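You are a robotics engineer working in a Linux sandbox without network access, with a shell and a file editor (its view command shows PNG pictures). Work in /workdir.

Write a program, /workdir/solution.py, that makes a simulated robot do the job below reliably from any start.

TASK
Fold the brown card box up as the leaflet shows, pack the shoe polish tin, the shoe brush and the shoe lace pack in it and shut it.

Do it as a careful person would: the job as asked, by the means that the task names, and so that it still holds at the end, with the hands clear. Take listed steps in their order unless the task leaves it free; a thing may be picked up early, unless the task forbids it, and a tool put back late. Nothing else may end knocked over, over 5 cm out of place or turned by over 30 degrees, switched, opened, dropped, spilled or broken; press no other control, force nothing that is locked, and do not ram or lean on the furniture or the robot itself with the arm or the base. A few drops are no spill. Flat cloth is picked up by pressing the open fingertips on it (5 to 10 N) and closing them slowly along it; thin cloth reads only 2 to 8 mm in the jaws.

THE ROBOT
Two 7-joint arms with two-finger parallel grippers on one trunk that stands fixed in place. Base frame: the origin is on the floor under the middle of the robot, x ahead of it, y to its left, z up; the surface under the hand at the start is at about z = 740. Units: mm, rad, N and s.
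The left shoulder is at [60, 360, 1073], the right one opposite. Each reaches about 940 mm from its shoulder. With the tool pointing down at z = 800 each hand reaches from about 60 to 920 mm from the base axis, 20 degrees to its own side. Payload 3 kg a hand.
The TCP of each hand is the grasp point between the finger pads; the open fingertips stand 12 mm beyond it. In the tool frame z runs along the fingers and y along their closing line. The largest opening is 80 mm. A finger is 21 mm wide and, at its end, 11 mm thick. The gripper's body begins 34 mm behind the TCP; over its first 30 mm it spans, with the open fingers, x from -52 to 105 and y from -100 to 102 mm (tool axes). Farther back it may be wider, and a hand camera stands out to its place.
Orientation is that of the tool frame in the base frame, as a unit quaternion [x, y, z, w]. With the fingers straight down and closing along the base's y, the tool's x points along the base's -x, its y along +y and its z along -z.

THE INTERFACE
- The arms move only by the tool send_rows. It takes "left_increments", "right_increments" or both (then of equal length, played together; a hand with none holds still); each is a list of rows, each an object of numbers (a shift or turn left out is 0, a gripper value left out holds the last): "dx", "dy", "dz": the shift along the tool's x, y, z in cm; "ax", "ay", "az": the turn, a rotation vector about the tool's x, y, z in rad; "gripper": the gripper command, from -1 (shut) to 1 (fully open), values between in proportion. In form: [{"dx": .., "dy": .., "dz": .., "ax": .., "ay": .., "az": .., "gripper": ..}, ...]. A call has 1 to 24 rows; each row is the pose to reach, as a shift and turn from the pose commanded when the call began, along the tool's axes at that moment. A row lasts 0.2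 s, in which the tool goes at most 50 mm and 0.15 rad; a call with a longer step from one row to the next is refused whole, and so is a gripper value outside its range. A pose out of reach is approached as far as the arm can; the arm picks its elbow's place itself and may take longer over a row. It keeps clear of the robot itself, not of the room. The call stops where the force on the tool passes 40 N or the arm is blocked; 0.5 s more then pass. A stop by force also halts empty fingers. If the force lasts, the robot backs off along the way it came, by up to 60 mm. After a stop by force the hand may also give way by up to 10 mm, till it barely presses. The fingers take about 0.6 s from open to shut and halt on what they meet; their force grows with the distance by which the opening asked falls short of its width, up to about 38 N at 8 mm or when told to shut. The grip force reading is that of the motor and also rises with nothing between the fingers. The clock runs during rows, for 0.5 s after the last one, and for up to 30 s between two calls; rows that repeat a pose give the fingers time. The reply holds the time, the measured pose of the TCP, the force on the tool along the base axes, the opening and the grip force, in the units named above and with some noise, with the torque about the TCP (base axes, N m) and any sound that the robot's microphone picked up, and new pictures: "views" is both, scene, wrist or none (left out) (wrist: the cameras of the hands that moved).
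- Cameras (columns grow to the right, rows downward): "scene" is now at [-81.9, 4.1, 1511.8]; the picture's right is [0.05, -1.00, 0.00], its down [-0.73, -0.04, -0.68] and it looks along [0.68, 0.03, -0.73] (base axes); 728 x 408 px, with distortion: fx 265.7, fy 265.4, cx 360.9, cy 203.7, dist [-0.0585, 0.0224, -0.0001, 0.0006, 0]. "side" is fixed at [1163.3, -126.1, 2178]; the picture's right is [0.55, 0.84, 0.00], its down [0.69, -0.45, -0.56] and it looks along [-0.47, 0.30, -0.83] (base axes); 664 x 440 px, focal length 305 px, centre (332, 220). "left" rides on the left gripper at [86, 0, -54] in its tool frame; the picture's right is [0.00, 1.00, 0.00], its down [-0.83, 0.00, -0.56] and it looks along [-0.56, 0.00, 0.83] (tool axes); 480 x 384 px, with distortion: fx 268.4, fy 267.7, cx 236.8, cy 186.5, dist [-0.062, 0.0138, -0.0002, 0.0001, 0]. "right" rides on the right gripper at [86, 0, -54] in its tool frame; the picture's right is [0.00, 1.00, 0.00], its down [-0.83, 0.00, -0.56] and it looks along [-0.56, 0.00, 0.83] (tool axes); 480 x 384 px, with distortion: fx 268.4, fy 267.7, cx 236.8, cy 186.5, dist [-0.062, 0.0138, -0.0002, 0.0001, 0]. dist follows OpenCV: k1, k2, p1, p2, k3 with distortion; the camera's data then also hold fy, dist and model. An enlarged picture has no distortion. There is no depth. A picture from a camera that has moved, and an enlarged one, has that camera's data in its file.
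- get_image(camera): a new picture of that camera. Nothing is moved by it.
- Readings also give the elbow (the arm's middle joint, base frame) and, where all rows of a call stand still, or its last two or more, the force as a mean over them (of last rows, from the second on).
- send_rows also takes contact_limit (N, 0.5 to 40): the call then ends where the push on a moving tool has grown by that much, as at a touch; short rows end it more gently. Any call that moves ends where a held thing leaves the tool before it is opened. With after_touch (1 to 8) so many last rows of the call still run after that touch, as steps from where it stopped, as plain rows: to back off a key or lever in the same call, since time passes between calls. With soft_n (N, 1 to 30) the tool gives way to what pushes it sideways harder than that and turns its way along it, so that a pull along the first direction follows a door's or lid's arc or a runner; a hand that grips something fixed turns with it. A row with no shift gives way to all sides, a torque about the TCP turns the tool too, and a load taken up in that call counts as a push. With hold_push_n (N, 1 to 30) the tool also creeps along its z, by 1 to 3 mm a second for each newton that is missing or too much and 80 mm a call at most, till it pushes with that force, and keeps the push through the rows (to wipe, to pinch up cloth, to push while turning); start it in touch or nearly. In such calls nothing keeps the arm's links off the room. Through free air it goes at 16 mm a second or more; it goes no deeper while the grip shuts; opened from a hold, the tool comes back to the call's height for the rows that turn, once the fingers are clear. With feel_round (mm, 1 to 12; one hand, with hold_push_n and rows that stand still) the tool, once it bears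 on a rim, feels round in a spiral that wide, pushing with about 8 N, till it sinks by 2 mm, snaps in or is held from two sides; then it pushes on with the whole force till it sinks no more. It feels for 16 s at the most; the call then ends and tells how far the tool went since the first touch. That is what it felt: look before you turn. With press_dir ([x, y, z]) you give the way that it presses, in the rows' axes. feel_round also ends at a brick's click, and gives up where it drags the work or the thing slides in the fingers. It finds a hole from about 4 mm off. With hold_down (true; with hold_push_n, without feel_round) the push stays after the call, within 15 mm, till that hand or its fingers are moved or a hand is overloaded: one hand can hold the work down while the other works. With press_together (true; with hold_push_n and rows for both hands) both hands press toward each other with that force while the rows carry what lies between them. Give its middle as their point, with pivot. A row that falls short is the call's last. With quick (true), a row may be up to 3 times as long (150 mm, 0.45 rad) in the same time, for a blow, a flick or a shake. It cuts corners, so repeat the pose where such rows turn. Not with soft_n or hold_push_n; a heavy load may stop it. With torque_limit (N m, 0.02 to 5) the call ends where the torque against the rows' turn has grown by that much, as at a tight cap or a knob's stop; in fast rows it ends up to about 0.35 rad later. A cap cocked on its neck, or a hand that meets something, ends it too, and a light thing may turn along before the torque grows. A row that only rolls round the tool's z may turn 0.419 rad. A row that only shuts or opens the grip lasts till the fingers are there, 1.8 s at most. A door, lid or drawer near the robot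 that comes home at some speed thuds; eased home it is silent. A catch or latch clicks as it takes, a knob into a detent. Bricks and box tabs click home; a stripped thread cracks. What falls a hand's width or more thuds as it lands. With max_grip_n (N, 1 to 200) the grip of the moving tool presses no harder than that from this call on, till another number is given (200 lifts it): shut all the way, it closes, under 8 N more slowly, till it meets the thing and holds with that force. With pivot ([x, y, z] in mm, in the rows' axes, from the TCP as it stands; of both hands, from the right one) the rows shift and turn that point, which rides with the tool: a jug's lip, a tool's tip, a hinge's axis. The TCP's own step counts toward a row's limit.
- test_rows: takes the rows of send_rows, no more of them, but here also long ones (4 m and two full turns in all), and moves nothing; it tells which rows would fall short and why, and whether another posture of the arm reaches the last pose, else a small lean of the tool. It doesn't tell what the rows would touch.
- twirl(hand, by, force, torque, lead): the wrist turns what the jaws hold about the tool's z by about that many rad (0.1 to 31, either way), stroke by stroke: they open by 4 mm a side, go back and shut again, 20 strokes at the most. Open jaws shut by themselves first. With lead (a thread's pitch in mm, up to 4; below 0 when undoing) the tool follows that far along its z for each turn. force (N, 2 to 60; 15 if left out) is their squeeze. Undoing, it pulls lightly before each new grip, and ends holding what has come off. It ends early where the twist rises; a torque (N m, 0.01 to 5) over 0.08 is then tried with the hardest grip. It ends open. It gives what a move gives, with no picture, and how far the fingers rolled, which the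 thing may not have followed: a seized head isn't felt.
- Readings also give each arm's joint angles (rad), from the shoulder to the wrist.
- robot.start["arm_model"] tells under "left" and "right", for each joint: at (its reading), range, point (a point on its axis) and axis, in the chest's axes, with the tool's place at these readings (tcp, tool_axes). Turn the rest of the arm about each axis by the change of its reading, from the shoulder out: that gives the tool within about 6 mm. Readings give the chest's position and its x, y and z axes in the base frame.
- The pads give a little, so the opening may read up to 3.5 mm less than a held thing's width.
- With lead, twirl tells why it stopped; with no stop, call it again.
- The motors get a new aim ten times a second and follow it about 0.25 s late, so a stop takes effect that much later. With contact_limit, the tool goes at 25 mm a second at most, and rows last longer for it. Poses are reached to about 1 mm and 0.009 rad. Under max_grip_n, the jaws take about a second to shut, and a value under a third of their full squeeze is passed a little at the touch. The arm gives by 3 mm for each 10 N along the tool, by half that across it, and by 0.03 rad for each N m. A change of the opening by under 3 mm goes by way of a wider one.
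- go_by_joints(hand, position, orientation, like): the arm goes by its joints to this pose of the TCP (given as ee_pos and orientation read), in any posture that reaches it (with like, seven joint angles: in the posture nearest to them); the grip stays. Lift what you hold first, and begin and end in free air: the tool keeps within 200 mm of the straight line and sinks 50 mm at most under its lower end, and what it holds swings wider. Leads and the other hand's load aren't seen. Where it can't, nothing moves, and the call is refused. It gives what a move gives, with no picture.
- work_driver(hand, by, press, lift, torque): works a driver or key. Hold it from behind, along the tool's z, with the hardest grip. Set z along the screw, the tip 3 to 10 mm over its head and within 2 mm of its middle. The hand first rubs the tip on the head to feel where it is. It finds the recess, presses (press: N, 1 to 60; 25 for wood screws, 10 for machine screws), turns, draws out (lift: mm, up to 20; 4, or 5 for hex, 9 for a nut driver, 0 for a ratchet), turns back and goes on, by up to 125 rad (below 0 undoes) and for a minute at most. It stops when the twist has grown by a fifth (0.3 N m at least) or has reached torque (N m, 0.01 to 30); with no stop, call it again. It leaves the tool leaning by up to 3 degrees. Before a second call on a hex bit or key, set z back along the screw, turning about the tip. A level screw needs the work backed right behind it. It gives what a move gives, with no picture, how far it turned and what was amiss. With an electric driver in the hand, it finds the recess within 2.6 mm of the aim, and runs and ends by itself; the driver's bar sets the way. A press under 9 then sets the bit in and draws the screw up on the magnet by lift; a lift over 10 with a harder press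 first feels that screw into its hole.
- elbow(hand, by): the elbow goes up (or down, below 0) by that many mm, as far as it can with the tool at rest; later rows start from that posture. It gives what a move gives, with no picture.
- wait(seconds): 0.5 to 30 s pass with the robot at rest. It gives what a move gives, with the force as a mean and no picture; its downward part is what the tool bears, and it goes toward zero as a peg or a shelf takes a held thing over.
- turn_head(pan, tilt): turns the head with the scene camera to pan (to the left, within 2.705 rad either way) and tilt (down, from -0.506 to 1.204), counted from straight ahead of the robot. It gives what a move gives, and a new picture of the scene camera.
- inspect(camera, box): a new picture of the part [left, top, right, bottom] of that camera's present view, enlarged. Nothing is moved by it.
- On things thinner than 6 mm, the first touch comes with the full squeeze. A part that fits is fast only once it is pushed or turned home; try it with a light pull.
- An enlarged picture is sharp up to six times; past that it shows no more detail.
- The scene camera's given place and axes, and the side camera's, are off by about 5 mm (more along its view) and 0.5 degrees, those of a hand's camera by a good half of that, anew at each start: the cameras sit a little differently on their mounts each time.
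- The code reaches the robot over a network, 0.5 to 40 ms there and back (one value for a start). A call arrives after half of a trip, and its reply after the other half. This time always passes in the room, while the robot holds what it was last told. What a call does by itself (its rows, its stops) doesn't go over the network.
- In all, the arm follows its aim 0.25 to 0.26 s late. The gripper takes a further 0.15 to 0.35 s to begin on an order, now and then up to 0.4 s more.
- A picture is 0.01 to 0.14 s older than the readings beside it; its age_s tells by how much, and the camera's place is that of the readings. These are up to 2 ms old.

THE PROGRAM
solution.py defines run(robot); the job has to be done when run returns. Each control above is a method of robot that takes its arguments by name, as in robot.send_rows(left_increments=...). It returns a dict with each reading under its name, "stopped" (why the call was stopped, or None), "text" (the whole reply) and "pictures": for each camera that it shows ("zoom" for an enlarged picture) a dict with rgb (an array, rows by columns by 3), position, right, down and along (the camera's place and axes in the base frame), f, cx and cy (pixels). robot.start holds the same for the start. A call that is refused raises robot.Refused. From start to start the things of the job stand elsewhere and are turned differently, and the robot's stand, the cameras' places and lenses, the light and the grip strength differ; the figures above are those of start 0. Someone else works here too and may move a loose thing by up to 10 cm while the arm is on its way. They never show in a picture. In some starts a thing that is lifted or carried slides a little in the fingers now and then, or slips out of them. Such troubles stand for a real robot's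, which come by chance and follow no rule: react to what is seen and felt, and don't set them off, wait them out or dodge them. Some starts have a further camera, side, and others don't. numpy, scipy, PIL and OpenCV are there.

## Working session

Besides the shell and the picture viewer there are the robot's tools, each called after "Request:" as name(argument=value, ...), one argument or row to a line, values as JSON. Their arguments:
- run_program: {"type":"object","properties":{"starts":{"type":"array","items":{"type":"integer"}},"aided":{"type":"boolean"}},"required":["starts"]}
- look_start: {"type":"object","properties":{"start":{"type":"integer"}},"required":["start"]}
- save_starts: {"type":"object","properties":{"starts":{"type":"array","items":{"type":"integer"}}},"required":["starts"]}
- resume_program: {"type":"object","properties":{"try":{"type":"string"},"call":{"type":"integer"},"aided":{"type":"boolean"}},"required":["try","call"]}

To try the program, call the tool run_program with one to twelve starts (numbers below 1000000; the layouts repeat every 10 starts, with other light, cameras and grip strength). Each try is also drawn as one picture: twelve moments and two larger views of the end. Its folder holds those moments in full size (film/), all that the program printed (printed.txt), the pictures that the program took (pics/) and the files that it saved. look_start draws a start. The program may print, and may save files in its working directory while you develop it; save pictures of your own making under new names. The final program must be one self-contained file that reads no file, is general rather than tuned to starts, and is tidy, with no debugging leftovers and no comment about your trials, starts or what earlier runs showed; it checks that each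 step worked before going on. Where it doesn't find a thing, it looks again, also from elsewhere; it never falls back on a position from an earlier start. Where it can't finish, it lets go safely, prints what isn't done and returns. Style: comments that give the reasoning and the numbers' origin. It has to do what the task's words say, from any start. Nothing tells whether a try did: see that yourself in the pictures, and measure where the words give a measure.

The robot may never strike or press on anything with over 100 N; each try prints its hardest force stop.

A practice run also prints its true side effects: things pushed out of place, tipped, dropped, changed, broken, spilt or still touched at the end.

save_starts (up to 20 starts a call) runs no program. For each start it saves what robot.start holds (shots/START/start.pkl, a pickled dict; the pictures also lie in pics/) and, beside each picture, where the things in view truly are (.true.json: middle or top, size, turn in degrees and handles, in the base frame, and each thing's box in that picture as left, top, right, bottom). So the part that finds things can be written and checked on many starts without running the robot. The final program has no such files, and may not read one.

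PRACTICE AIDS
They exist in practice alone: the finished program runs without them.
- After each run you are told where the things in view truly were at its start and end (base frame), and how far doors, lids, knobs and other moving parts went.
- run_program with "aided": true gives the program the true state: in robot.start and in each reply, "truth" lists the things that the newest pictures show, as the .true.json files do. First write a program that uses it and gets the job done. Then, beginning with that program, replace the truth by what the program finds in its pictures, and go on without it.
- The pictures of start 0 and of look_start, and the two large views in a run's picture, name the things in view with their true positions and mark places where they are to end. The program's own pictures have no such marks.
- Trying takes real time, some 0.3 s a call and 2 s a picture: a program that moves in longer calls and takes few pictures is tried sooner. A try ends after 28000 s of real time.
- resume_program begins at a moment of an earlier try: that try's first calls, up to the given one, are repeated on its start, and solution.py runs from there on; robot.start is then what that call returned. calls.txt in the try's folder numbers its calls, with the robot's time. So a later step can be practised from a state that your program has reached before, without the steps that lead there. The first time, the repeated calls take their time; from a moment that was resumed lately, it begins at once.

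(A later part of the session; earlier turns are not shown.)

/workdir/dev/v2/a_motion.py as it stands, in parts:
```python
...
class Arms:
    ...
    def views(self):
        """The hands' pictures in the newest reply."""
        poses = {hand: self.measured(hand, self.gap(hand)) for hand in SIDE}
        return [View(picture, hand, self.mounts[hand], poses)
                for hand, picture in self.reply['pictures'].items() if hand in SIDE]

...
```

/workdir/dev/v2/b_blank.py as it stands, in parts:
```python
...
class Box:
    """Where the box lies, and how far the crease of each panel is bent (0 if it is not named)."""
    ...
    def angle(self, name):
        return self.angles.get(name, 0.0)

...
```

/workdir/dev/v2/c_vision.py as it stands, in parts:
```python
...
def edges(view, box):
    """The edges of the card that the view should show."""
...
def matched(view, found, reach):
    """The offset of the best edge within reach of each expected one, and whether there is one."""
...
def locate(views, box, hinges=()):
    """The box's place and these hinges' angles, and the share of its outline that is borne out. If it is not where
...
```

```bash
cd /workdir && cat dev/v2/c_vision.py
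```

```text
# ---------------------------------------------------------------------------------------------------------- seeing

def hand_blocks(gap, whole):
    """Blocks (two corners, in tool axes from the fingertips) round the fingers and the gripper's body, and with
    whole round its camera and wrist too: the robot's data with some mm to spare."""
    blocks = [((-33, -106, -42), (33, 106, -115))]
    for s in (1, -1):
        blocks += [((-13, s * (gap / 2 - 2), 2), (13, s * (gap / 2 + 14), -24)),
                   ((-13, s * (gap / 2 - 2), -20), (13, s * (gap / 2 + 28), -48))]
    return blocks + [((-55, -20, -52), (108, 20, -100)), ((-55, -70, -110), (55, 95, -330))] * whole


def ground(x0, x1, y0, y1, step, height):
    """A level grid of points at this height over the table."""
    x, y = np.meshgrid(np.arange(x0, x1, step), np.arange(y0, y1, step), indexing='ij')
    return np.stack([x, y, np.full(x.shape, TABLE + height)], -1)


class View:
    """A picture of a hand's camera. mount is the camera's shift and turn from its given place.

    Colours are logarithms of ratios, less the table's, which makes them free of the light and the colour cast:
    warmth is red to blue (card reads about 0.5, the table 0), redness red to green. free is 0 where a hand is.
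    """

    def __init__(self, picture, hand, mount, poses):
        self.mount = mount
        self.given_place = np.array(picture['position'], float)
        self.given_frame = np.column_stack([picture[axis] for axis in ('right', 'down', 'along')])
        self.focal = np.array([picture['f'], picture.get('fy', picture['f'])], float)
        self.centre = np.array([picture['cx'], picture['cy']], float)
        self.dist = np.array(picture.get('dist', np.zeros(5)), float)
        colour = np.log(cv2.GaussianBlur(np.float32(picture['rgb']), (0, 0), 0.7) + 6)
        free = np.ones(colour.shape[:2], np.uint8)
        for name, pose in poses.items():
            for corners in hand_blocks(pose.gap, name != hand):
                grid = np.stack(np.meshgrid(*np.linspace(*corners, 7).T), -1).reshape(-1, 3)
                seen = self.local(pose.tip + grid @ axes(pose).T)
                seen = seen[seen[:, 2] > 0.4 * np.linalg.norm(seen, axis=1)]
                if len(seen) > 2:
                    cv2.fillConvexPoly(free, cv2.convexHull(np.int32(self.lens(seen))), 0)
        self.free = np.float32(cv2.erode(free, np.ones((7, 7), np.uint8), borderValue=0))
        warmth = colour[..., 0] - colour[..., 2]
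        self.warmth, self.redness, self.light = (image - self.of_table(image, warmth) for image in
                                                 (warmth, colour[..., 0] - colour[..., 1], colour.mean(axis=2)))

    @property
    def position(self):
        return self.given_place + self.given_frame @ self.mount[:3]

    def local(self, points):
        return (points - self.position) @ (self.given_frame @ turn(self.mount[3:]))

    def lens(self, seen):
        """OpenCV's lens model, bounded so that points far out of view cannot fold back into the picture."""
        flat = seen[..., :2] / np.maximum(seen[..., 2:], 1e-3)
        x, y = flat[..., 0], flat[..., 1]
        r2 = np.minimum(x * x + y * y, 2.0)
        k1, k2, p1, p2, k3 = self.dist
        skew = np.stack([2 * p1 * x * y + p2 * (r2 + 2 * x * x), p1 * (r2 + 2 * y * y) + 2 * p2 * x * y], -1)
        bent = flat * (1 + r2 * (k1 + r2 * (k2 + r2 * k3)))[..., None] + np.clip(skew, -0.01, 0.01)
        return np.clip(bent * self.focal + self.centre, -5000, 5000)

    def pixels(self, points):
        return self.lens(self.local(points))

    @staticmethod
    def read(image, pixels):
        grid = np.float32(pixels).reshape(-1, pixels.shape[-2], 2)
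        return cv2.remap(image, grid, None, cv2.INTER_LINEAR).reshape(pixels.shape[:-1])

    def of_table(self, image, warmth):
        """The table's value in an image: of all that lies in front of the robot, the table is the bluest."""
        pixels = self.pixels(ground(520, 880, -450, 450, 12, 0))
        seen = self.read(self.free, pixels) > 0.9
        if seen.sum() < 30:
            return float(np.median(image))
        warmth = self.read(warmth, pixels)[seen]
        return float(np.median(self.read(image, pixels)[seen][warmth < np.percentile(warmth, 8) + 0.12]))


def blank_samples():
    """The blank as a map of panel numbers (1 mm cells round the base's middle), and points every 4 mm along each
    panel's rim with their panel's number and their outward normal."""
    cells, rim = np.full((500, 500), -1, np.int16), []
    for number, (_, _, _, outline) in enumerate(PANELS.values()):
        outline = np.array(outline, float)
        cv2.fillPoly(cells, [np.int32(np.round((outline[:, ::-1] + 250) * 16))], number, shift=4)
        sense = np.sign(cv2.contourArea(np.float32(outline), oriented=True))
        for a, b in zip(outline, np.roll(outline, -1, axis=0)):
            length = np.linalg.norm(b - a)
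            normal, count = sense * np.array([b[1] - a[1], a[0] - b[0]]) / length, int(length // 4)
            if count > 1:
                rim += [(number, *(a + (b - a) * (k + 0.5) / count), 0, *normal, 0) for k in range(count)]
    rim = np.array(rim)
    return cells, rim[:, 0].astype(int), rim[:, 1:4], rim[:, 4:]


CELLS, RIM_PANEL, RIM_POINT, RIM_NORMAL = blank_samples()

# Points of the card's rim: their panel, place on the blank and pixel, the picture's direction across the rim, and
# whether they are on the box's outline, with no card behind them.
Edges = namedtuple('Edges', 'panel point pixel across outline')


def carried(panels, numbers, points):
    """Where these points of the flat blank are, each on its panel."""
    return np.einsum('nij,nj->ni', panels[0][numbers], points) + panels[1][numbers]


def first_hit(panels, eye, points):
    """For the rays from the eye through the points: how far the nearest panel lies, and which it is."""
    rays = points - eye
    rays /= np.linalg.norm(rays, axis=1, keepdims=True)
    nearest, which = np.full(len(rays), np.inf), np.full(len(rays), -1)
    for number, (spin, shift) in enumerate(zip(*panels)):
        start, way = (eye - shift) @ spin, rays @ spin
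        far = -start[2] / np.where(np.abs(way[:, 2]) < 1e-6, 1e-6, way[:, 2])
        cell = np.int32(np.clip(start[:2] + far[:, None] * way[:, :2] + 250.5, 0, 499))
        hit = (CELLS[cell[:, 0], cell[:, 1]] == number) & (far > 0) & (far < nearest)
        nearest[hit], which[hit] = far[hit], number
    return nearest, which


def edges(view, box):
    """The edges of the card that the view should show."""
    panels, eye = box.panels(), view.position
    spin = panels[0][RIM_PANEL]
    sight = carried(panels, RIM_PANEL, RIM_POINT) - eye
    depth = np.linalg.norm(sight, axis=1)
    outward, face = np.einsum('nij,nj->ni', spin, RIM_NORMAL), spin[:, :, 2]
    along = np.cross(face, outward)
    away = np.cross(along, sight)
    away *= (np.sign(np.sum(away * outward, axis=1)) / np.maximum(np.linalg.norm(away, axis=1), 1e-6))[:, None]
    # Of the card's two faces, the one that sticks out farther in the picture makes the edge.
    point = RIM_POINT + np.outer(np.sign(np.sum(away * face, axis=1)), [0, 0, CARD / 2])
    edge = carried(panels, RIM_PANEL, point)
    pixel = view.pixels(edge)
    tangent, beyond = view.pixels(edge + along) - pixel, view.pixels(edge + away) - pixel
    size = np.linalg.norm(tangent, axis=1)
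    across = tangent[:, ::-1] * [1, -1] / np.maximum(size, 1e-6)[:, None]
    across *= np.sign(np.sum(across * beyond, axis=1))[:, None]
    # An edge doesn't show if it is hidden, is seen end on, or has card that lies the same way right beside it.
    before, _ = first_hit(panels, eye, edge)
    behind, other = first_hit(panels, eye, edge + 3.5 * away)
    parallel = np.abs(np.sum(panels[0][other][:, :, 2] * face, axis=1)) > 0.85
    flush = (other >= 0) & (np.abs(behind - depth) < 8) & parallel
    shown = (before > depth - 4) & (behind > depth - 8) & ~flush & (size * depth > 0.4 * view.focal[0])
    shown &= view.read(view.free, pixel) > 0.9
    return Edges(RIM_PANEL[shown], point[shown], pixel[shown], across[shown], other[shown] < 0)


def contrast(view, found, offsets):
    """How strong an edge the picture has at these offsets (pixels) across each expected edge; 1 is a plain one.
    The outline is a step in warmth, of a quarter of the card's within 2 pixels; card on card one in light."""
    def profile(image, shift):
        middle = found.pixel[:, None] + (offsets + shift)[None, :, None] * found.across[:, None]
        side = 1.5 * found.across[:, None, ::-1] * [1, -1]
        return sum(view.read(image, middle + k * side) for k in (-1, 0, 1)) / 3
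    warm = (profile(view.warmth, -1) - profile(view.warmth, 1)) / 0.12
    shade = np.abs(profile(view.light, -1) - profile(view.light, 1)) / 0.08
    return np.where(found.outline[:, None], warm, shade) * (profile(view.free, 0) > 0.9)


def matched(view, found, reach):
    """The offset of the best edge within reach of each expected one, and whether there is one."""
    offsets = np.arange(-reach, reach + 0.1, 0.5)
    strength = contrast(view, found, offsets)
    peak = (strength[:, 1:-1] >= strength[:, :-2]) & (strength[:, 1:-1] > strength[:, 2:])
    nearness = np.exp(-(offsets[1:-1] / reach) ** 2)
    best = 1 + np.argmax(peak * np.minimum(strength[:, 1:-1], 3) * nearness, axis=1)
    low, top, high = (strength[np.arange(len(best)), best + k] for k in (-1, 0, 1))
    offset = offsets[best] + 0.25 * np.clip((high - low) / np.maximum(2 * top - low - high, 1e-6), -1, 1)
    return offset, (top > 0.8) & (top >= low) & (top >= high)


def refine(views, box, reaches, hinges=(), mounts=()):
    """Fits the box's place, these hinges' angles and these cameras' mounts to the edges in the views, looking for
    each edge within fewer and fewer pixels. Gives the box and the share of its outline that the pictures bear out."""
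    def build(values):
        for k, mount in enumerate(mounts):
            mount[:] = values[3 + len(hinges) + 6 * k:][:6]
        return Box([*values[:2], TABLE], values[2], {**box.angles, **dict(zip(hinges, values[3:]))})

    def moved(trial):
        panels = build(trial).panels()
        return np.concatenate([np.sum((view.pixels(carried(panels, part.panel, part.point)) - part.pixel)
                                      * part.across, axis=1) for view, part in seen])

    values = np.r_[box.origin[:2], box.yaw, [box.angle(name) for name in hinges], np.ravel(mounts)]
    expected = np.r_[values[:3 + len(hinges)], np.zeros(6 * len(mounts))]
    # How far each value may be off. The cameras' 3 mm and 0.3 degrees are the robot's data.
    spread = np.r_[20, 20, 10, np.full(len(hinges), 4.0), np.tile([3, 3, 3, 0.3, 0.3, 0.3], len(mounts))]
    share = 0.0
    for reach in reaches:
        seen = [(view, part) for view in views for part in [edges(view, build(values))] if len(part.panel)]
        if not seen:
            break
        offset, good = map(np.concatenate, zip(*[matched(view, part, reach) for view, part in seen]))
        outline = np.concatenate([part.outline for _, part in seen])
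        slope = np.column_stack([moved(values + 0.05 * unit) / 0.05 for unit in np.eye(len(values))])
        miss = offset
        # Least squares that trust an edge the less the more it misses; inner edges may be shadows and count less.
        for scale in (reach / 2, reach / 3, reach / 4, reach / 5):
            weight = good * np.where(outline, 1.0, 0.25) / (1 + (miss / scale) ** 2)
            change = np.linalg.solve(slope.T @ (weight[:, None] * slope) + np.diag(spread ** -2.0),
                                     slope.T @ (weight * offset) + (expected - values) / spread ** 2)
            miss = offset - slope @ change
        values = values + change
        share = np.sum(good & outline & (np.abs(miss) < 1.5)) / max(outline.sum(), 60)
    return build(values), share


def search(views, box, shift, swing):
    """The place within shift mm and swing degrees at which the box best covers the card's colour in the views."""
    cells = np.argwhere(CELLS[::14, ::14] >= 0) * 14
    points = carried(Box(np.zeros(3), 0, box.angles).panels(), CELLS[cells[:, 0], cells[:, 1]],
                     np.c_[cells - 250, np.zeros(len(cells))])
    # Card counts for a place, table against it, and what is hidden or out of view neither way.
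    votes = [cv2.GaussianBlur(view.free * np.clip((view.warmth - 0.32) / 0.1, -1.5, 1), (0, 0), 2) for view in views]
    for step, shift, swing in ((14, shift, swing), (4, 12, 6)):
        moves = np.arange(-(shift // step), shift // step + 1) * step
        moves = np.stack(np.meshgrid(moves, moves, [0]), -1).reshape(-1, 1, 3)
        options = []
        for yaw in box.yaw + np.arange(-(2 * swing // step), 2 * swing // step + 1) * step / 2:
            cloud = box.origin + moves + points @ turn([0, 0, yaw]).T
            score = sum(view.read(vote, view.pixels(cloud)).mean(axis=1) for view, vote in zip(views, votes))
            score = score - 2e-4 * np.linalg.norm(moves[:, 0], axis=1)
            options.append((score.max(), yaw, box.origin + moves[score.argmax(), 0]))
        _, yaw, origin = max(options, key=lambda option: option[0])
        box = Box(origin, yaw, box.angles)
    return box


def swung(views, box, hinge):
    """The box with this hinge at the angle, of all that it can have, whose edges the views bear out best."""
    names = {hinge}
    for name, (parent, _, _, _) in PANELS.items():
        if parent in names:
            names.add(name)
    moving = [number for number, name in enumerate(PANELS) if name in names]

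    def score(angle):
        total = -0.03 * abs(angle - box.angle(hinge))
        for view in views:
            found = edges(view, box.bent({hinge: angle}))
            found = Edges(*(part[np.isin(found.panel, moving)] for part in found))
            if len(found.panel):
                total += np.sum(np.minimum(contrast(view, found, np.arange(-1.5, 1.6, 0.5)).max(axis=1), 2) - 1)
        return total
    # An ear that is nearly flat would take the edge of the side flap beside it for its own.
    return box.bent({hinge: max(np.arange(24 if 'ear' in hinge else 0, box.angle(hinge) + 31, 3.0), key=score)})


SURE, LIKELY = 0.8, 0.6  # shares of the outline: a right model has 0.85 or more, a wrong place 0.4 or less


def locate(views, box, hinges=()):
    """The box's place and these hinges' angles, and the share of its outline that is borne out. If it is not where
    it was, it is sought within the 10 cm that someone may have moved it, and a quarter more."""
    fits = []
    for moved in (False, True):
        found, _ = refine(views, search(views, box, 126, 28) if moved else box, (12, 8, 5))
        for hinge in hinges:
            found = swung(views, found, hinge)
        fits.append(refine(views, found, (5, 3, 2.5), hinges))
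        if fits[-1][1] > SURE:
            break
    return max(fits, key=lambda fit: fit[1])


def table_edge(views):
    """The table's near edge as (x at y = 0, slope), or None: the line where the warmer floor ends."""
    grid, points = ground(380, 640, -300, 300, 2, 0), []
    for view in views:
        pixels = view.pixels(grid)
        warmth, free = cv2.blur(view.read(view.warmth, pixels), (5, 1)), view.read(view.free, pixels) > 0.9
        table, floor = free & (np.abs(warmth) < 0.09), free & (warmth > 0.12) & (warmth < 0.5)
        between = floor[:-6] & table[6:] & (warmth[:-6] - warmth[6:] > 0.1)
        steep = (warmth[2:-4] - warmth[4:-2]) * between
        points += [grid[row + 3, k, :2] for k, row in enumerate(steep.argmax(axis=0)) if steep[row, k] > 0]
    if len(points) < 40:
        return None
    x, y = np.array(points).T
    near = np.abs(x - np.median(x)) < 25
    for limit in (8, 4, 3):
        if near.sum() < 30:
            return None
        slope, offset = np.polyfit(y[near], x[near], 1)
        near = np.abs(x - offset - slope * y) < limit
    return offset, slope


# The coloured part of the red lace pack and of the wooden brush, upright and lying on its side: its plan, the
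# radius of its corners, and the heights between which it lies. Like the tin's, these are measured in pictures.
Shape = namedtuple('Shape', 'length width corner low high')
SHAPES = {'lace pack': (Shape(60, 30, 1, 0, 18), Shape(60, 18, 1, 0, 30)),
          'brush': (Shape(80, 26, 8, 13, 21), Shape(80, 11, 3, 2, 24))}
RING, TIN_TOP = 20.5, 19.0  # the radius of the gold ring on the black tin, and its height


def on_table(height):
    """The table within the hands' reach, in cells of 1 mm."""
    return ground(500, 880, -520, 520, 1, height)


def spot_tin(view, box):
    """Finds the tin by its ring: a thin warm line with none 4 mm to either side. In the box it may lie on a thing."""
    radius = np.hypot(*np.mgrid[-27:28, -27:28])
    ring, beside = np.abs(radius - RING) < 1, np.abs(np.abs(radius - RING) - 4) < 1
    best, found = 0.4, None
    for height in (TIN_TOP, TIN_TOP + 12, TIN_TOP + 24):
        grid = on_table(height)
        pixels = view.pixels(grid)
        lines = cv2.morphologyEx(view.read(view.warmth, pixels), cv2.MORPH_TOPHAT, np.ones((7, 7), np.uint8))
        lines = np.minimum(lines / 0.12, 1) * view.read(view.free, pixels)
        score = cv2.filter2D(lines, -1, ring / ring.sum() - beside / beside.sum())
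        place = np.r_[grid[np.unravel_index(score.argmax(), score.shape)][:2], 0]
        if score.max() > best and (height == TIN_TOP or box.holds(place)):
            best, found = score.max(), place
    return found


def coloured(view, box, name):
    """The pixels of the lace pack's red or the brush's wood. Before the card, which is warm too, more is asked."""
    on_card, wide = np.zeros(view.free.shape, np.uint8), np.ones((7, 7), np.uint8)
    for (_, _, _, outline), spin, shift in zip(PANELS.values(), *box.panels()):
        cv2.fillPoly(on_card, [np.int32(view.pixels(np.c_[outline, np.zeros(len(outline))] @ spin.T + shift))], 1)
    on_card = cv2.dilate(on_card, wide)
    red = np.uint8(view.redness > np.where(on_card, 0.55, 0.45))
    red = cv2.morphologyEx(red, cv2.MORPH_CLOSE, np.ones((5, 5), np.uint8))
    wood = np.uint8(np.where(on_card, view.warmth + 0.27 * view.light > 0.6, view.warmth > 0.4))
    mask = red if name == 'lace pack' else wood & ~cv2.dilate(red, wide)
    return cv2.morphologyEx(mask, cv2.MORPH_OPEN, np.ones((3, 3), np.uint8)) * view.free


def spot(view, box, name):
    """Where this thing lies, as (x, y, yaw of its length), or None: the blob that has its shape within 2.5 mm."""
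    if name == 'tin':
        return spot_tin(view, box)
    mask, bearings = coloured(view, box, name), np.arange(0, 360, 5.0)
    ways, turned = ray(bearings).T, bearings - np.arange(180)[:, None]
    best, found = 2.5, None
    for length, width, corner, low, high in SHAPES[name]:
        grid = on_table((low + high) / 2)
        plan = (length / 2 - corner) * np.abs(cosd(turned)) + (width / 2 - corner) * np.abs(sind(turned)) + corner
        from_above = np.uint8(view.read(mask, view.pixels(grid)) > 0.5)
        for blob in cv2.findContours(from_above, cv2.RETR_EXTERNAL, cv2.CHAIN_APPROX_SIMPLE)[0]:
            if cv2.contourArea(blob) < max(500, 0.7 * cv2.contourArea(cv2.convexHull(blob))):
                continue
            # How far the blob reaches each way is its place, plus its plan, plus its height as seen aslant.
            reach = (grid[blob[:, 0, 1], blob[:, 0, 0], :2] @ ways.T).max(axis=0)
            middle = 2 * reach @ ways / len(ways)
            sight = np.r_[middle, grid[0, 0, 2]] - view.position
            miss = reach - ways @ middle - plan - np.abs(ways @ sight[:2]) * (high - low) / 2 / -sight[2]
            error = np.sqrt(miss.var(axis=1) + 0.3 * miss.mean(axis=1) ** 2)
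            if error.min() < best:
                best, found = error.min(), np.r_[middle, error.argmin()]
    return found
```

```bash
cd /workdir && for s in 12 19 18; do echo == $s; grep -v '^ *[0-9]* *send\|^call' runs/062_start$s/dev.txt | tail -22 | cut -c1-260; done; ls runs/062_start12 | head -50
```

```text
== 12
[211] t487 ['fetch:14', 'pack:5'] 0.1s box [591.2  -1.9] y1.3 q0.93 err [0.2 0.1] 0.3 fW=86(86) bW=84(84) LfE=89(?) LbE=89(?) LoW=90(89) LWt=90(90) LiW=90(89) RfE=89(?) RbE=89(?) RoW=90(?) RWt=90(87) RiW=90(92)
[211] spot tin [588.  -1.   0.] [-3.1  1. ] true ([586.0, -1.0, 751.0], -69.0)
[212] t490 ['look:11', 'clear_sides:3'] 1.3s box [590.8  -2.3] y1.3 q0.89 err [-0.2 -0.3] 0.0 fW=86(?) bW=84(?) LfE=89(89) LbE=89(?) LoW=90(89) LWt=90(90) LiW=90(89) RfE=89(89) RbE=89(?) RoW=90(89) RWt=90(87) RiW=90(92)
[212] spot lace pack [592.2 -40.8 179. ] [  0.6 -38.5] true ([588.0, -43.0, 751.0], -179.0)
[212] spot brush [593.3  58.9   1. ] [ 3.8 61.2] true ([589.0, 56.0, 753.0], -179.0)
[212] spot tin [588.   0.   0.] [-2.7  2.4] true ([586.0, -1.0, 751.0], -69.0)
[212] spot lace pack [590.4 -47.4   0. ] [ -1.4 -45.1] true ([588.0, -43.0, 751.0], -179.0)
[212] spot brush None None true ([589.0, 56.0, 753.0], -179.0)
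[212] spot tin [587.  -3.   0.] [-3.8 -0.6] true ([586.0, -1.0, 751.0], -69.0)
   NOTE 215 ['nudge:12', 'clear_sides:9'] stopped in row 10 (left hand): the force on the tool changed by as much as was asked; the commanded pose now lies on the row's line, as far along as the tool got []
[218] t510 ['look:11', 'clear_sides:3'] 1.3s box [591.3  -4.2] y1.2 q0.89 err [ 0.3 -0.2] -0.0 fW=86(?) bW=84(?) LfE=89(89) LbE=89(?) LoW=90(89) LWt=90(90) LiW=90(89) RfE=89(89) RbE=89(?) RoW=90(89) RWt=90(87) RiW=90(92)
[218] spot lace pack [592.9 -42.8 179. ] [  0.8 -38.6] true ([588.0, -45.0, 751.0], -179.0)
[218] spot brush [595.3  45.9 179. ] [ 5. 50.] true ([590.0, 42.0, 753.0], -179.0)
[218] spot tin [588.  -2.   0.] [-3.3  2.3] true ([587.0, -3.0, 751.0], -69.0)
[218] spot lace pack [591.6 -49.  179. ] [ -0.7 -44.8] true ([588.0, -45.0, 751.0], -179.0)
[218] spot brush None None true ([590.0, 42.0, 753.0], -179.0)
[218] spot tin [588.  -5.   0.] [-3.3 -0.7] true ([587.0, -3.0, 751.0], -69.0)
[230] t542 ['look:11', 'achieve:8'] 2.2s box [589.4  -4.2] y1.2 q0.89 err [ 0.4 -0.2] 0.0 fW=86(?) bW=84(?) LfE=89(89) LbE=89(?) LoW=90(89) LWt=90(90) LiW=90(89) LLidw=86(89) RfE=89(89) RbE=89(?) RoW=90(89) RWt=90(87) RiW=90(92)
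[245] t578 ['side_look:2', 'recentred:3'] 0.8s box [589.3  -2.1] y-0.7 q0.79 err [-0.7 -0.1] 0.3 fW=86(?) bW=84(84) tuck=100(100) LfE=89(?) LbE=89(89) LoW=90(?) LWt=90(90) LiW=90(?) LLidw=86(89) RfE=89(?) RbE=89(89) RoW=90(89) RWt=90(87) RiW=90(92) RLidw=89(86
[247] t584 ['side_look:2', 'recentred:3'] 0.2s box [586.4  -2.5] y0.9 q0.83 err [-0.6  0.5] -0.1 fW=86(86) bW=91(90) Lid=25(23) tuck=116(118) LfE=89(?) LbE=89(?) LoW=90(?) LWt=90(90) LiW=90(89) LLidw=86(89) RfE=89(?) RbE=89(?) RoW=90(90) RWt=90(87) RiW=90(92) 
[258] t604 ['side_look:2', 'is_shut:4'] 1.8s box [586.1  -2.6] y1.1 q0.74 err [-0.9  0.4] 0.0 fW=86(?) bW=90(?) Lid=88(?) tuck=88(?) LfE=89(89) LbE=89(?) LoW=90(90) LWt=90(90) LiW=90(89) LLidw=86(89) RfE=89(89) RbE=89(89) RoW=90(90) RWt=90(87) RiW=90(92) RLidw
[261] t614 ['side_look:2', 'is_shut:7'] 1.8s box [587.2  -1.2] y1.0 q0.68 err [0.2 1.8] -0.0 fW=86(?) bW=90(?) Lid=92(?) tuck=88(?) LfE=89(89) LbE=89(89) LoW=90(90) LWt=90(90) LiW=90(89) LLidw=86(89) RfE=89(?) RbE=89(89) RoW=90(90) RWt=90(87) RiW=90(92) RLidw=
== 19
[183] spot brush [ 615.8 -331.9   92. ] [  10.7 -361. ] true ([615.0, -334.0, 751.0], -88.0)
   NOTE 190 ['carry:2', 'put_in:16'] stopped in row 12 (right hand): the force on the tool changed by as much as was asked; the commanded pose now lies on the row's line, as far along as the tool got []
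[193] t462 ['fetch:14', 'pack:5'] 0.1s box [593.   29.8] y2.0 q0.91 err [1.  0.8] -0.0 fW=86(86) bW=84(83) LfE=89(89) LbE=89(89) LoW=90(89) LWt=90(89) LiW=90(90) RfE=89(?) RbE=89(?) RoW=89(?) RWt=90(87) RiW=90(?)
[193] spot brush [597.3  60.4   2. ] [ 5.3 30.4] true ([593.0, 60.0, 753.0], -178.0)
[193] spot tin None None true ([624.0, 334.0, 749.0], -86.0)
[194] spot tin None None true ([624.0, 334.0, 749.0], -86.0)
[194] spot tin [623. 334.   0.] [ 40.4 302.9] true ([624.0, 334.0, 749.0], -86.0)
[203] spot tin [624. 334.   0.] [ 41.4 302.9] true ([624.0, 334.0, 749.0], -86.0)
[212] t498 ['fetch:14', 'pack:5'] 0.2s box [592.5  29.8] y2.1 q0.93 err [0.5 0.8] 0.1 fW=86(86) bW=84(83) LfE=89(?) LbE=89(?) LoW=90(89) LWt=90(89) LiW=90(90) RfE=89(?) RbE=89(?) RoW=89(?) RWt=90(87) RiW=90(92)
[212] spot tin [591.  32.   0.] [-1.4  2.3] true ([589.0, 32.0, 751.0], -86.0)
[213] t501 ['look:11', 'clear_sides:3'] 1.4s box [593.2  29.4] y2.1 q0.89 err [1.2 0.4] 0.2 fW=86(?) bW=83(?) LfE=89(89) LbE=89(?) LoW=90(89) LWt=90(89) LiW=90(90) RfE=89(89) RbE=89(?) RoW=89(89) RWt=90(87) RiW=90(92)
[213] spot lace pack [597.2  -9.6   3. ] [  2.5 -39.1] true ([591.0, -11.0, 751.0], -176.0)
[213] spot brush [596.9  80.9   4. ] [ 5.5 51.3] true ([593.0, 78.0, 753.0], -176.0)
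[213] spot tin [591.  33.   0.] [-2.1  3.7] true ([589.0, 32.0, 751.0], -86.0)
[213] spot lace pack [594.6 -15.2   2. ] [ -0.3 -44.6] true ([591.0, -11.0, 751.0], -176.0)
[213] spot brush None None true ([593.0, 78.0, 753.0], -176.0)
[213] spot tin [591.  30.   0.] [-2.2  0.7] true ([589.0, 32.0, 751.0], -86.0)
[225] t533 ['look:11', 'achieve:8'] 2.2s box [592.7  29.1] y2.2 q0.88 err [0.7 0.1] 0.1 fW=86(?) bW=85(?) LfE=89(89) LbE=89(?) LoW=90(89) LWt=90(89) LiW=90(90) LLidw=87(87) RfE=89(89) RbE=89(?) RoW=89(89) RWt=90(87) RiW=90(92)
[240] t569 ['side_look:2', 'recentred:3'] 0.7s box [591.6  35. ] y-1.6 q0.70 err [ 0.6 -1. ] -0.6 fW=86(?) bW=85(84) tuck=100(100) LfE=89(?) LbE=89(89) LoW=90(?) LWt=90(89) LiW=90(?) LLidw=87(87) RfE=89(?) RbE=89(89) RoW=89(89) RWt=90(87) RiW=90(92) RLidw=89(8
[242] t574 ['side_look:2', 'recentred:3'] 0.6s box [589.1  32.3] y1.4 q0.79 err [ 1.1 -0.7] 0.4 fW=86(86) bW=91(89) Lid=25(26) tuck=116(116) LfE=89(?) LbE=89(?) LoW=90(?) LWt=90(89) LiW=90(?) LLidw=87(87) RfE=89(?) RbE=89(89) RoW=89(89) RWt=90(87) RiW=90(92) R
[253] t595 ['side_look:2', 'is_shut:4'] 1.7s box [589.  32.] y2.1 q0.75 err [-0. -1.] 0.1 fW=86(?) bW=90(?) Lid=88(?) tuck=88(?) LfE=89(89) LbE=89(?) LoW=90(90) LWt=90(89) LiW=90(90) LLidw=87(89) RfE=89(89) RbE=89(89) RoW=89(90) RWt=90(87) RiW=90(92) RLidw=89(
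[256] t604 ['side_look:2', 'is_shut:7'] 1.8s box [588.3  33.8] y2.0 q0.72 err [-0.7  0.8] -0.0 fW=86(?) bW=90(?) Lid=92(?) tuck=88(?) LfE=89(89) LbE=89(89) LoW=90(90) LWt=90(89) LiW=90(90) LLidw=87(89) RfE=89(?) RbE=89(89) RoW=89(90) RWt=90(87) RiW=90(92) RLid
== 18
   NOTE 196 ['carry:2', 'put_in:16'] stopped in row 12 (right hand): the force on the tool changed by as much as was asked; the commanded pose now lies on the row's line, as far along as the tool got []
[199] t453 ['fetch:14', 'pack:5'] 0.2s box [590.8   3.1] y0.8 q0.91 err [-0.2  0.1] -0.2 fW=86(86) bW=84(83) LfE=89(89) LbE=89(89) LoW=90(89) LWt=90(89) LiW=90(90) RfE=89(?) RbE=89(?) RoW=90(?) RWt=90(86) RiW=90(?)
[199] spot brush [595.6  34.9   1. ] [ 5.2 31.8] true ([590.0, 35.0, 753.0], -179.0)
[199] spot tin None None true ([656.0, 278.0, 749.0], -76.0)
[200] spot tin None None true ([656.0, 278.0, 749.0], -76.0)
[200] spot tin [655. 278.   0.] [ 67.9 274. ] true ([656.0, 278.0, 749.0], -76.0)
[209] spot tin [656. 278.   0.] [ 68.9 274. ] true ([656.0, 278.0, 749.0], -76.0)
[218] t490 ['fetch:14', 'pack:5'] 0.1s box [591.2   3.4] y0.9 q0.93 err [0.2 0.4] -0.1 fW=86(86) bW=84(83) LfE=89(?) LbE=89(?) LoW=90(89) LWt=90(89) LiW=90(90) RfE=89(?) RbE=89(?) RoW=90(?) RWt=90(86) RiW=90(93)
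[218] spot tin [590.   6.   0.] [-1.2  2.6] true ([589.0, 6.0, 751.0], -77.0)
[219] t493 ['look:11', 'clear_sides:3'] 0.8s box [591.3   3. ] y0.9 q0.87 err [ 0.3 -0. ] 0.0 fW=86(?) bW=84(?) LfE=89(89) LbE=89(?) LoW=90(89) LWt=90(89) LiW=90(90) RfE=89(89) RbE=89(?) RoW=90(89) RWt=90(86) RiW=90(93)
[219] spot lace pack [593.9 -37.8   0. ] [  2.  -40.8] true ([590.0, -39.0, 751.0], -179.0)
[219] spot brush [595.1  50.1   0. ] [ 4.5 47.1] true ([590.0, 47.0, 753.0], -179.0)
[219] spot tin [590.   6.   0.] [-1.3  3. ] true ([589.0, 6.0, 751.0], -77.0)
[219] spot lace pack [593.3 -42.7 179. ] [  1.3 -45.7] true ([590.0, -39.0, 751.0], -179.0)
[219] spot brush None None true ([590.0, 47.0, 753.0], -179.0)
[219] spot tin [590.   4.   0.] [-1.3  1. ] true ([589.0, 6.0, 751.0], -77.0)
[231] t526 ['look:11', 'achieve:8'] 2.5s box [589.2   3.3] y0.9 q0.87 err [0.2 0.3] 0.0 fW=86(?) bW=84(?) LfE=89(89) LbE=89(?) LoW=90(89) LWt=90(89) LiW=90(90) LLidw=76(86) RfE=89(89) RbE=89(?) RoW=90(89) RWt=90(86) RiW=90(93)
[232] t532 ['look:11', 'achieve:8'] 4.8s box [589.2   3.3] y0.7 q0.86 err [0.2 0.3] -0.1 fW=86(?) bW=84(?) LfE=89(89) LbE=89(89) LoW=90(89) LWt=90(89) LiW=90(90) LLidw=74(86) RfE=89(89) RbE=89(?) RoW=90(89) RWt=90(86) RiW=90(93)
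[244] t569 ['look:11', 'achieve:8'] 2.6s box [587.3   3.8] y0.8 q0.88 err [ 0.3 -0.2] -0.1 fW=86(?) bW=84(?) LfE=89(89) LbE=89(?) LoW=90(89) LWt=90(89) LiW=90(90) LLidw=76(91) RfE=89(89) RbE=89(?) RoW=90(89) RWt=90(86) RiW=90(93)
[245] t576 ['look:11', 'achieve:8'] 4.6s box [587.3   3.8] y0.8 q0.86 err [ 0.3 -0.2] -0.1 fW=86(?) bW=84(?) LfE=89(89) LbE=89(89) LoW=90(89) LWt=90(89) LiW=90(90) LLidw=75(91) RfE=89(89) RbE=89(?) RoW=90(89) RWt=90(86) RiW=90(93)
[257] t610 ['look:11', 'achieve:8'] 2.2s box [585.1   4.3] y0.7 q0.85 err [0.1 0.3] -0.1 fW=86(?) bW=85(?) LfE=89(89) LbE=89(?) LoW=90(89) LWt=90(89) LiW=90(90) LLidw=75(94) RfE=89(89) RbE=89(?) RoW=90(89) RWt=90(86) RiW=90(93)
[258] t617 ['look:11', 'achieve:8'] 4.8s box [585.    4.2] y0.7 q0.85 err [0.  0.2] -0.2 fW=86(?) bW=84(?) LfE=89(89) LbE=89(89) LoW=90(89) LWt=90(89) LiW=90(90) LLidw=75(94) RfE=89(89) RbE=89(?) RoW=90(89) RWt=90(86) RiW=90(93)
calls.txt
dev.txt
film
film.png
loc_003.pkl
loc_010.pkl
loc_016.pkl
loc_027.pkl
loc_036.pkl
loc_058.pkl
loc_081.pkl
loc_104.pkl
loc_122.pkl
loc_139.pkl
loc_152.pkl
loc_167.pkl
loc_180.pkl
loc_192.pkl
loc_211.pkl
loc_212.pkl
loc_218.pkl
loc_230.pkl
loc_245.pkl
loc_247.pkl
loc_258.pkl
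loc_261.pkl
log.pkl
pics
printed.txt
rep_001.pkl
rep_002.pkl
rep_003.pkl
rep_010.pkl
rep_016.pkl
rep_027.pkl
rep_036.pkl
rep_058.pkl
rep_081.pkl
rep_104.pkl
rep_122.pkl
rep_139.pkl
rep_152.pkl
rep_167.pkl
rep_170.pkl
rep_180.pkl
rep_181.pkl
rep_184.pkl
rep_192.pkl
rep_193.pkl
rep_202.pkl
```

```bash
cd /workdir && cat /tmp/t2.py; ls dev/*.py; for s in 12 14 15 19; do grep 'is_shut' runs/062_start$s/dev.txt | cut -c1-140; done; grep is_shut runs/060_start16/dev.txt | cut -c1-140; grep -h "achieve:8" runs/06*/dev.txt | grep LLidw | sed 's/.*\(q[01]\.[0-9]*\).*\(LLidw=[^ ]*\).*/\1 \2/'
```

```text
import sys,pickle,glob,numpy as np
sys.path.insert(0,'/workdir'); sys.path.insert(0,'/workdir/dev'); import solution as S, lg
np.set_printoptions(precision=1,suppress=True,linewidth=200)
class R: pass
for run in ['051_start9','052_start0','052_start2','052_start4','052_start5','052_start7']:
    L=lg.load(run); locs=sorted(glob.glob('runs/%s/loc_*.pkl'%run))
    for n,name,c,kw,r in L:
        if c and c[0].startswith('put_in') and kw.get('views'):
            loc=pickle.load(open([f for f in locs if int(f[-7:-4])<=n][-1],'rb')); rr=R(); rr.start=pickle.load(open('runs/%s/rep_%03d.pkl'%(run,n),'rb'))
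            a=S.Arms(rr); a.mounts=loc['mounts']; V=a.views()
            ang={'front':86,'back':84}
            for h in S.SIDE: ang.update({h+' '+k:90 for k in('front ear','back ear','outer','top','inner')})
            b,s=S.locate(V,S.Box(*loc['box'][:2],ang)); t=lg.boxof(r)
            sp=[S.spot(V[0],b,k) for k in S.THINGS]
            print(run,n,'q%.2f'%s,b.origin[:2]-t[0][:2] if t else None,[None if p is None else b.local(p) for p in sp],'true',[b.local(np.array(x['centre'])) for k in S.THINGS for x in r['truth'] if x['name'].endswith(k)])
dev/base.py
dev/chk.py
dev/e1.py
dev/ev.py
dev/fake.py
dev/fake_hooks.py
dev/kin.py
dev/lg.py
dev/m_steps_040.py
dev/m_steps_043.py
dev/m_steps_046.py
dev/m_steps_052.py
dev/mont.py
dev/sol_051.py
dev/vis.py
dev/vt.py
dev/z_run_full.py
[258] t604 ['side_look:2', 'is_shut:4'] 1.8s box [586.1  -2.6] y1.1 q0.74 err [-0.9  0.4] 0.0 fW=86(?) bW=90(?) Lid=88(?) tuck=88(?) LfE=89(
[261] t614 ['side_look:2', 'is_shut:7'] 1.8s box [587.2  -1.2] y1.0 q0.68 err [0.2 1.8] -0.0 fW=86(?) bW=90(?) Lid=92(?) tuck=88(?) LfE=89(8
[295] t672 ['side_look:2', 'is_shut:4'] 0.7s box [589.6   5.4] y-5.6 q0.83 err [-0.4 -0.6] 0.3 fW=86(?) bW=90(?) Lid=87(?) tuck=88(?) LfE=89
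[279] t636 ['side_look:2', 'is_shut:4'] 2.1s box [602.2   2.4] y-0.7 q0.80 err [ 0.2 -0.6] 0.3 fW=86(?) bW=90(?) Lid=88(?) tuck=88(?) LfE=89
[282] t645 ['side_look:2', 'is_shut:7'] 2.0s box [602.4   4.6] y-0.9 q0.69 err [0.4 1.6] 0.1 fW=86(?) bW=90(?) Lid=93(?) tuck=88(?) LfE=89(8
[253] t595 ['side_look:2', 'is_shut:4'] 1.7s box [589.  32.] y2.1 q0.75 err [-0. -1.] 0.1 fW=86(?) bW=90(?) Lid=88(?) tuck=88(?) LfE=89(89) 
[256] t604 ['side_look:2', 'is_shut:7'] 1.8s box [588.3  33.8] y2.0 q0.72 err [-0.7  0.8] -0.0 fW=86(?) bW=90(?) Lid=92(?) tuck=88(?) LfE=89
[255] t606 ['side_look:2', 'is_shut:4'] 0.8s box [595.9   0.9] y-0.2 q0.89 err [-0.1 -0.1] 0.0 fW=86(?) bW=90(?) Lid=87(?) tuck=88(?) LfE=89
q0.92 LLidw=83(86)
q0.89 LLidw=86(89)
q0.89 LLidw=90(90)
q0.91 LLidw=86(89)
q0.87 LLidw=76(86)
q0.86 LLidw=74(86)
q0.88 LLidw=76(91)
q0.86 LLidw=75(91)
q0.85 LLidw=75(94)
q0.85 LLidw=75(94)
q0.88 LLidw=87(87)
```

```bash
cd /workdir && cat > dev/ov.py <<'EOF'
"""overlay helper: ov(run,n,angles,hinges) -> image"""
import sys,pickle,glob,numpy as np,cv2
sys.path.insert(0,'/workdir'); sys.path.insert(0,'/workdir/dev'); import solution as S
np.set_printoptions(precision=1,suppress=True,linewidth=200)
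class R: pass
def load(run,n):
    locs=sorted(glob.glob('/workdir/runs/%s/loc_*.pkl'%run))
    loc=pickle.load(open([f for f in locs if int(f[-7:-4])<=n][-1],'rb')); rr=R(); rr.start=pickle.load(open('/workdir/runs/%s/rep_%03d.pkl'%(run,n),'rb'))
    a=getattr(S,'Arms0',S.Arms)(rr); a.mounts=loc['mounts']; V=a.views()
    return rr.start,V,S.Box(*loc['box']),loc['args']
def draw(r,V,box,k=2,reach=2.5):
    out=[]
    for view,hand in zip(V,[h for h in r['pictures'] if h in S.SIDE]):
        im=cv2.resize(r['pictures'][hand]['rgb'][:,:,::-1],None,fx=k,fy=k,interpolation=cv2.INTER_CUBIC)
        e=S.edges(view,box)
        if len(e.panel):
            off,good=S.matched(view,e,reach)
            for p,o,g,ol in zip(e.pixel,off,good,e.outline):
                c=((0,255,0) if g and abs(o)<1.5 else (0,0,255)) if ol else ((255,255,0) if g and abs(o)<1.5 else (255,0,255))
                cv2.circle(im,(int((p[0]+.5)*k),int((p[1]+.5)*k)),2,c,-1)
        out.append(im)
    return out
EOF
cat > /tmp/o1.py <<'EOF'
import sys; sys.path.insert(0,'/workdir/dev'); from ov import *
ims=[]
for run,n in (('062_start12',258),('062_start12',261),('062_start19',253),('060_start16',255)):
    r,V,b,args=load(run,n); f,s=S.locate(V,b,*args); print(s,f.angle('lid'))
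    ims+=draw(r,V,f,2)
ims=[cv2.resize(i,None,fx=.8,fy=.8,interpolation=cv2.INTER_AREA) for i in ims]
cv2.imwrite('/tmp/o.png',np.vstack([np.hstack(ims[:2]),np.hstack(ims[2:])]))
EOF
python3 /tmp/o1.py
```

```text
0.7430555555555556 88.1848588111252
0.6814159292035398 92.07956310021257
0.7458823529411764 88.45709296105913
0.8888888888888888 86.77788056927244
```

View /tmp/o.png

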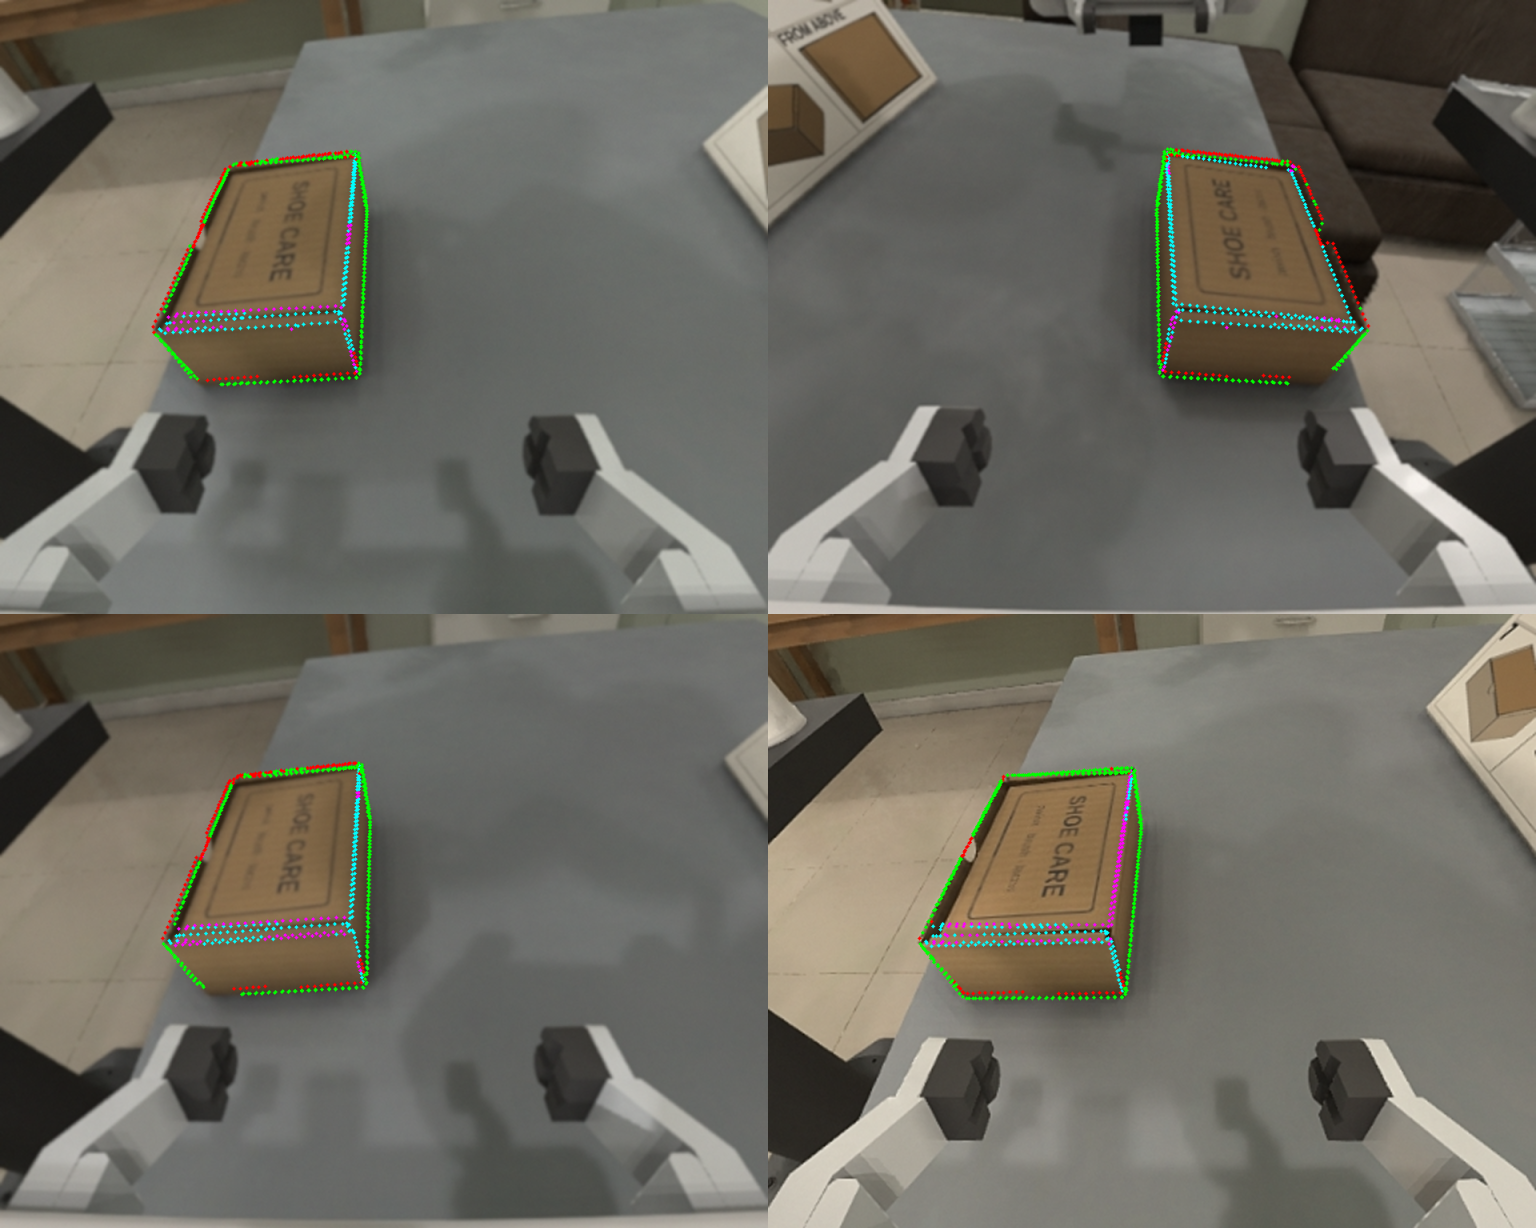

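```bash
cd /workdir && cat > /tmp/o1.py <<'EOF'
import sys; sys.path.insert(0,'/workdir/dev'); from ov import *
ims=[]
for run,n in (('062_start18',257),('062_start18',258)):
    r,V,b,args=load(run,n); f,s=S.locate(V,b,*args); print(s,f.angle('left wing'))
    ims+=draw(r,V,f,2)
ims=[cv2.resize(i,None,fx=.8,fy=.8,interpolation=cv2.INTER_AREA) for i in ims]
cv2.imwrite('/tmp/o.png',np.vstack([np.hstack(ims[:2]),np.hstack(ims[2:])]))
EOF
python3 /tmp/o1.py; cat runs/062_start12/printed.txt; ls runs/062_start12 | tail -5; cat dev/lg.py
```

```text
0.85 74.54714672102567
0.8135048231511254 24.651706144911813
Stopped: the lid is not seen to be shut. Not done: fold in the right wing and the tuck flap, and shut the lid.
rep_245.pkl
rep_247.pkl
rep_258.pkl
rep_261.pkl
solution.py
"""usage: lg.py RUN FROM TO [keys,...] : one line per call"""
import pickle,sys,glob,numpy as np
from scipy.spatial.transform import Rotation as Rot
np.set_printoptions(precision=0,suppress=True,linewidth=200)
SHORT={'left':'L','right':'R','front':'f','back':'b','wall':'W','outer':'o','inner':'i','ear':'E','top':'t','lid':'Lid','wing':'w','tuck':'tuck','flap':''}
def load(run):
    f=open(glob.glob('/workdir/runs/%s*/log.pkl'%run)[0],'rb'); L=[]
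    while 1:
        try: L.append(pickle.load(f))
        except EOFError: return L
def angles(r): return {''.join(SHORT[w] for w in t['name'].split()[3:]):t['now'] for t in r.get('truth',[]) if 'now' in t}
def boxof(r):
    for t in r.get('truth',[]):
        if t['name']=='brown card box': return np.array([*t['centre'][:2],740]),t['yaw']+90,t['tilt']
if __name__=='__main__':
    L=load(sys.argv[1]); lo,hi=int(sys.argv[2]),int(sys.argv[3]); keys=sys.argv[4].split(',') if len(sys.argv)>4 else []
    b=(np.array([584,0,740]),0,0)
    for n,name,c,kw,r in L:
        nb=boxof(r); b=nb or b
        if not lo<=n<=hi: continue
        R=Rot.from_euler('z',b[1],degrees=True); s='%d %s'%(n,c[0] if c else '')
        for h in('left','right'):
            if h+'_increments' in kw or 'both' in keys:
                tip=np.array(r[h+'_ee_pos'])+12*Rot.from_quat(r[h+'_orientation']).as_matrix()[:,2]; F=np.array(r[h+'_contact_force'])
                s+=' %s%s'%(h[0].upper(),','.join('%.0f'%x for x in R.inv().apply(tip-b[0])))+(' F'+','.join('%.0f'%x for x in F) if np.abs(F).max()>1.5 else '')+' g%.0f'%r[h+'_finger_gap']
        A=angles(r); s+=' |'+(' box%.0f,%.0f y%.0f%s'%(*b[0][:2],b[1],' t%.0f'%b[2] if b[2]>1 else '') if nb else '')+''.join(' %s=%.0f'%(k,A[k]) for k in keys if k in A)
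        if 'things' in keys: s+=''.join(' %s%s/%.0f'%(t['name'][5:8],R.inv().apply(np.array(t['centre'])-b[0]),t['yaw']-b[1]) for t in r.get('truth',[]) if t['name'].startswith('shoe'))
        print(s+(' STOP' if r['stopped'] else '')+(' '+str(r['heard']) if r.get('heard') else ''))
```

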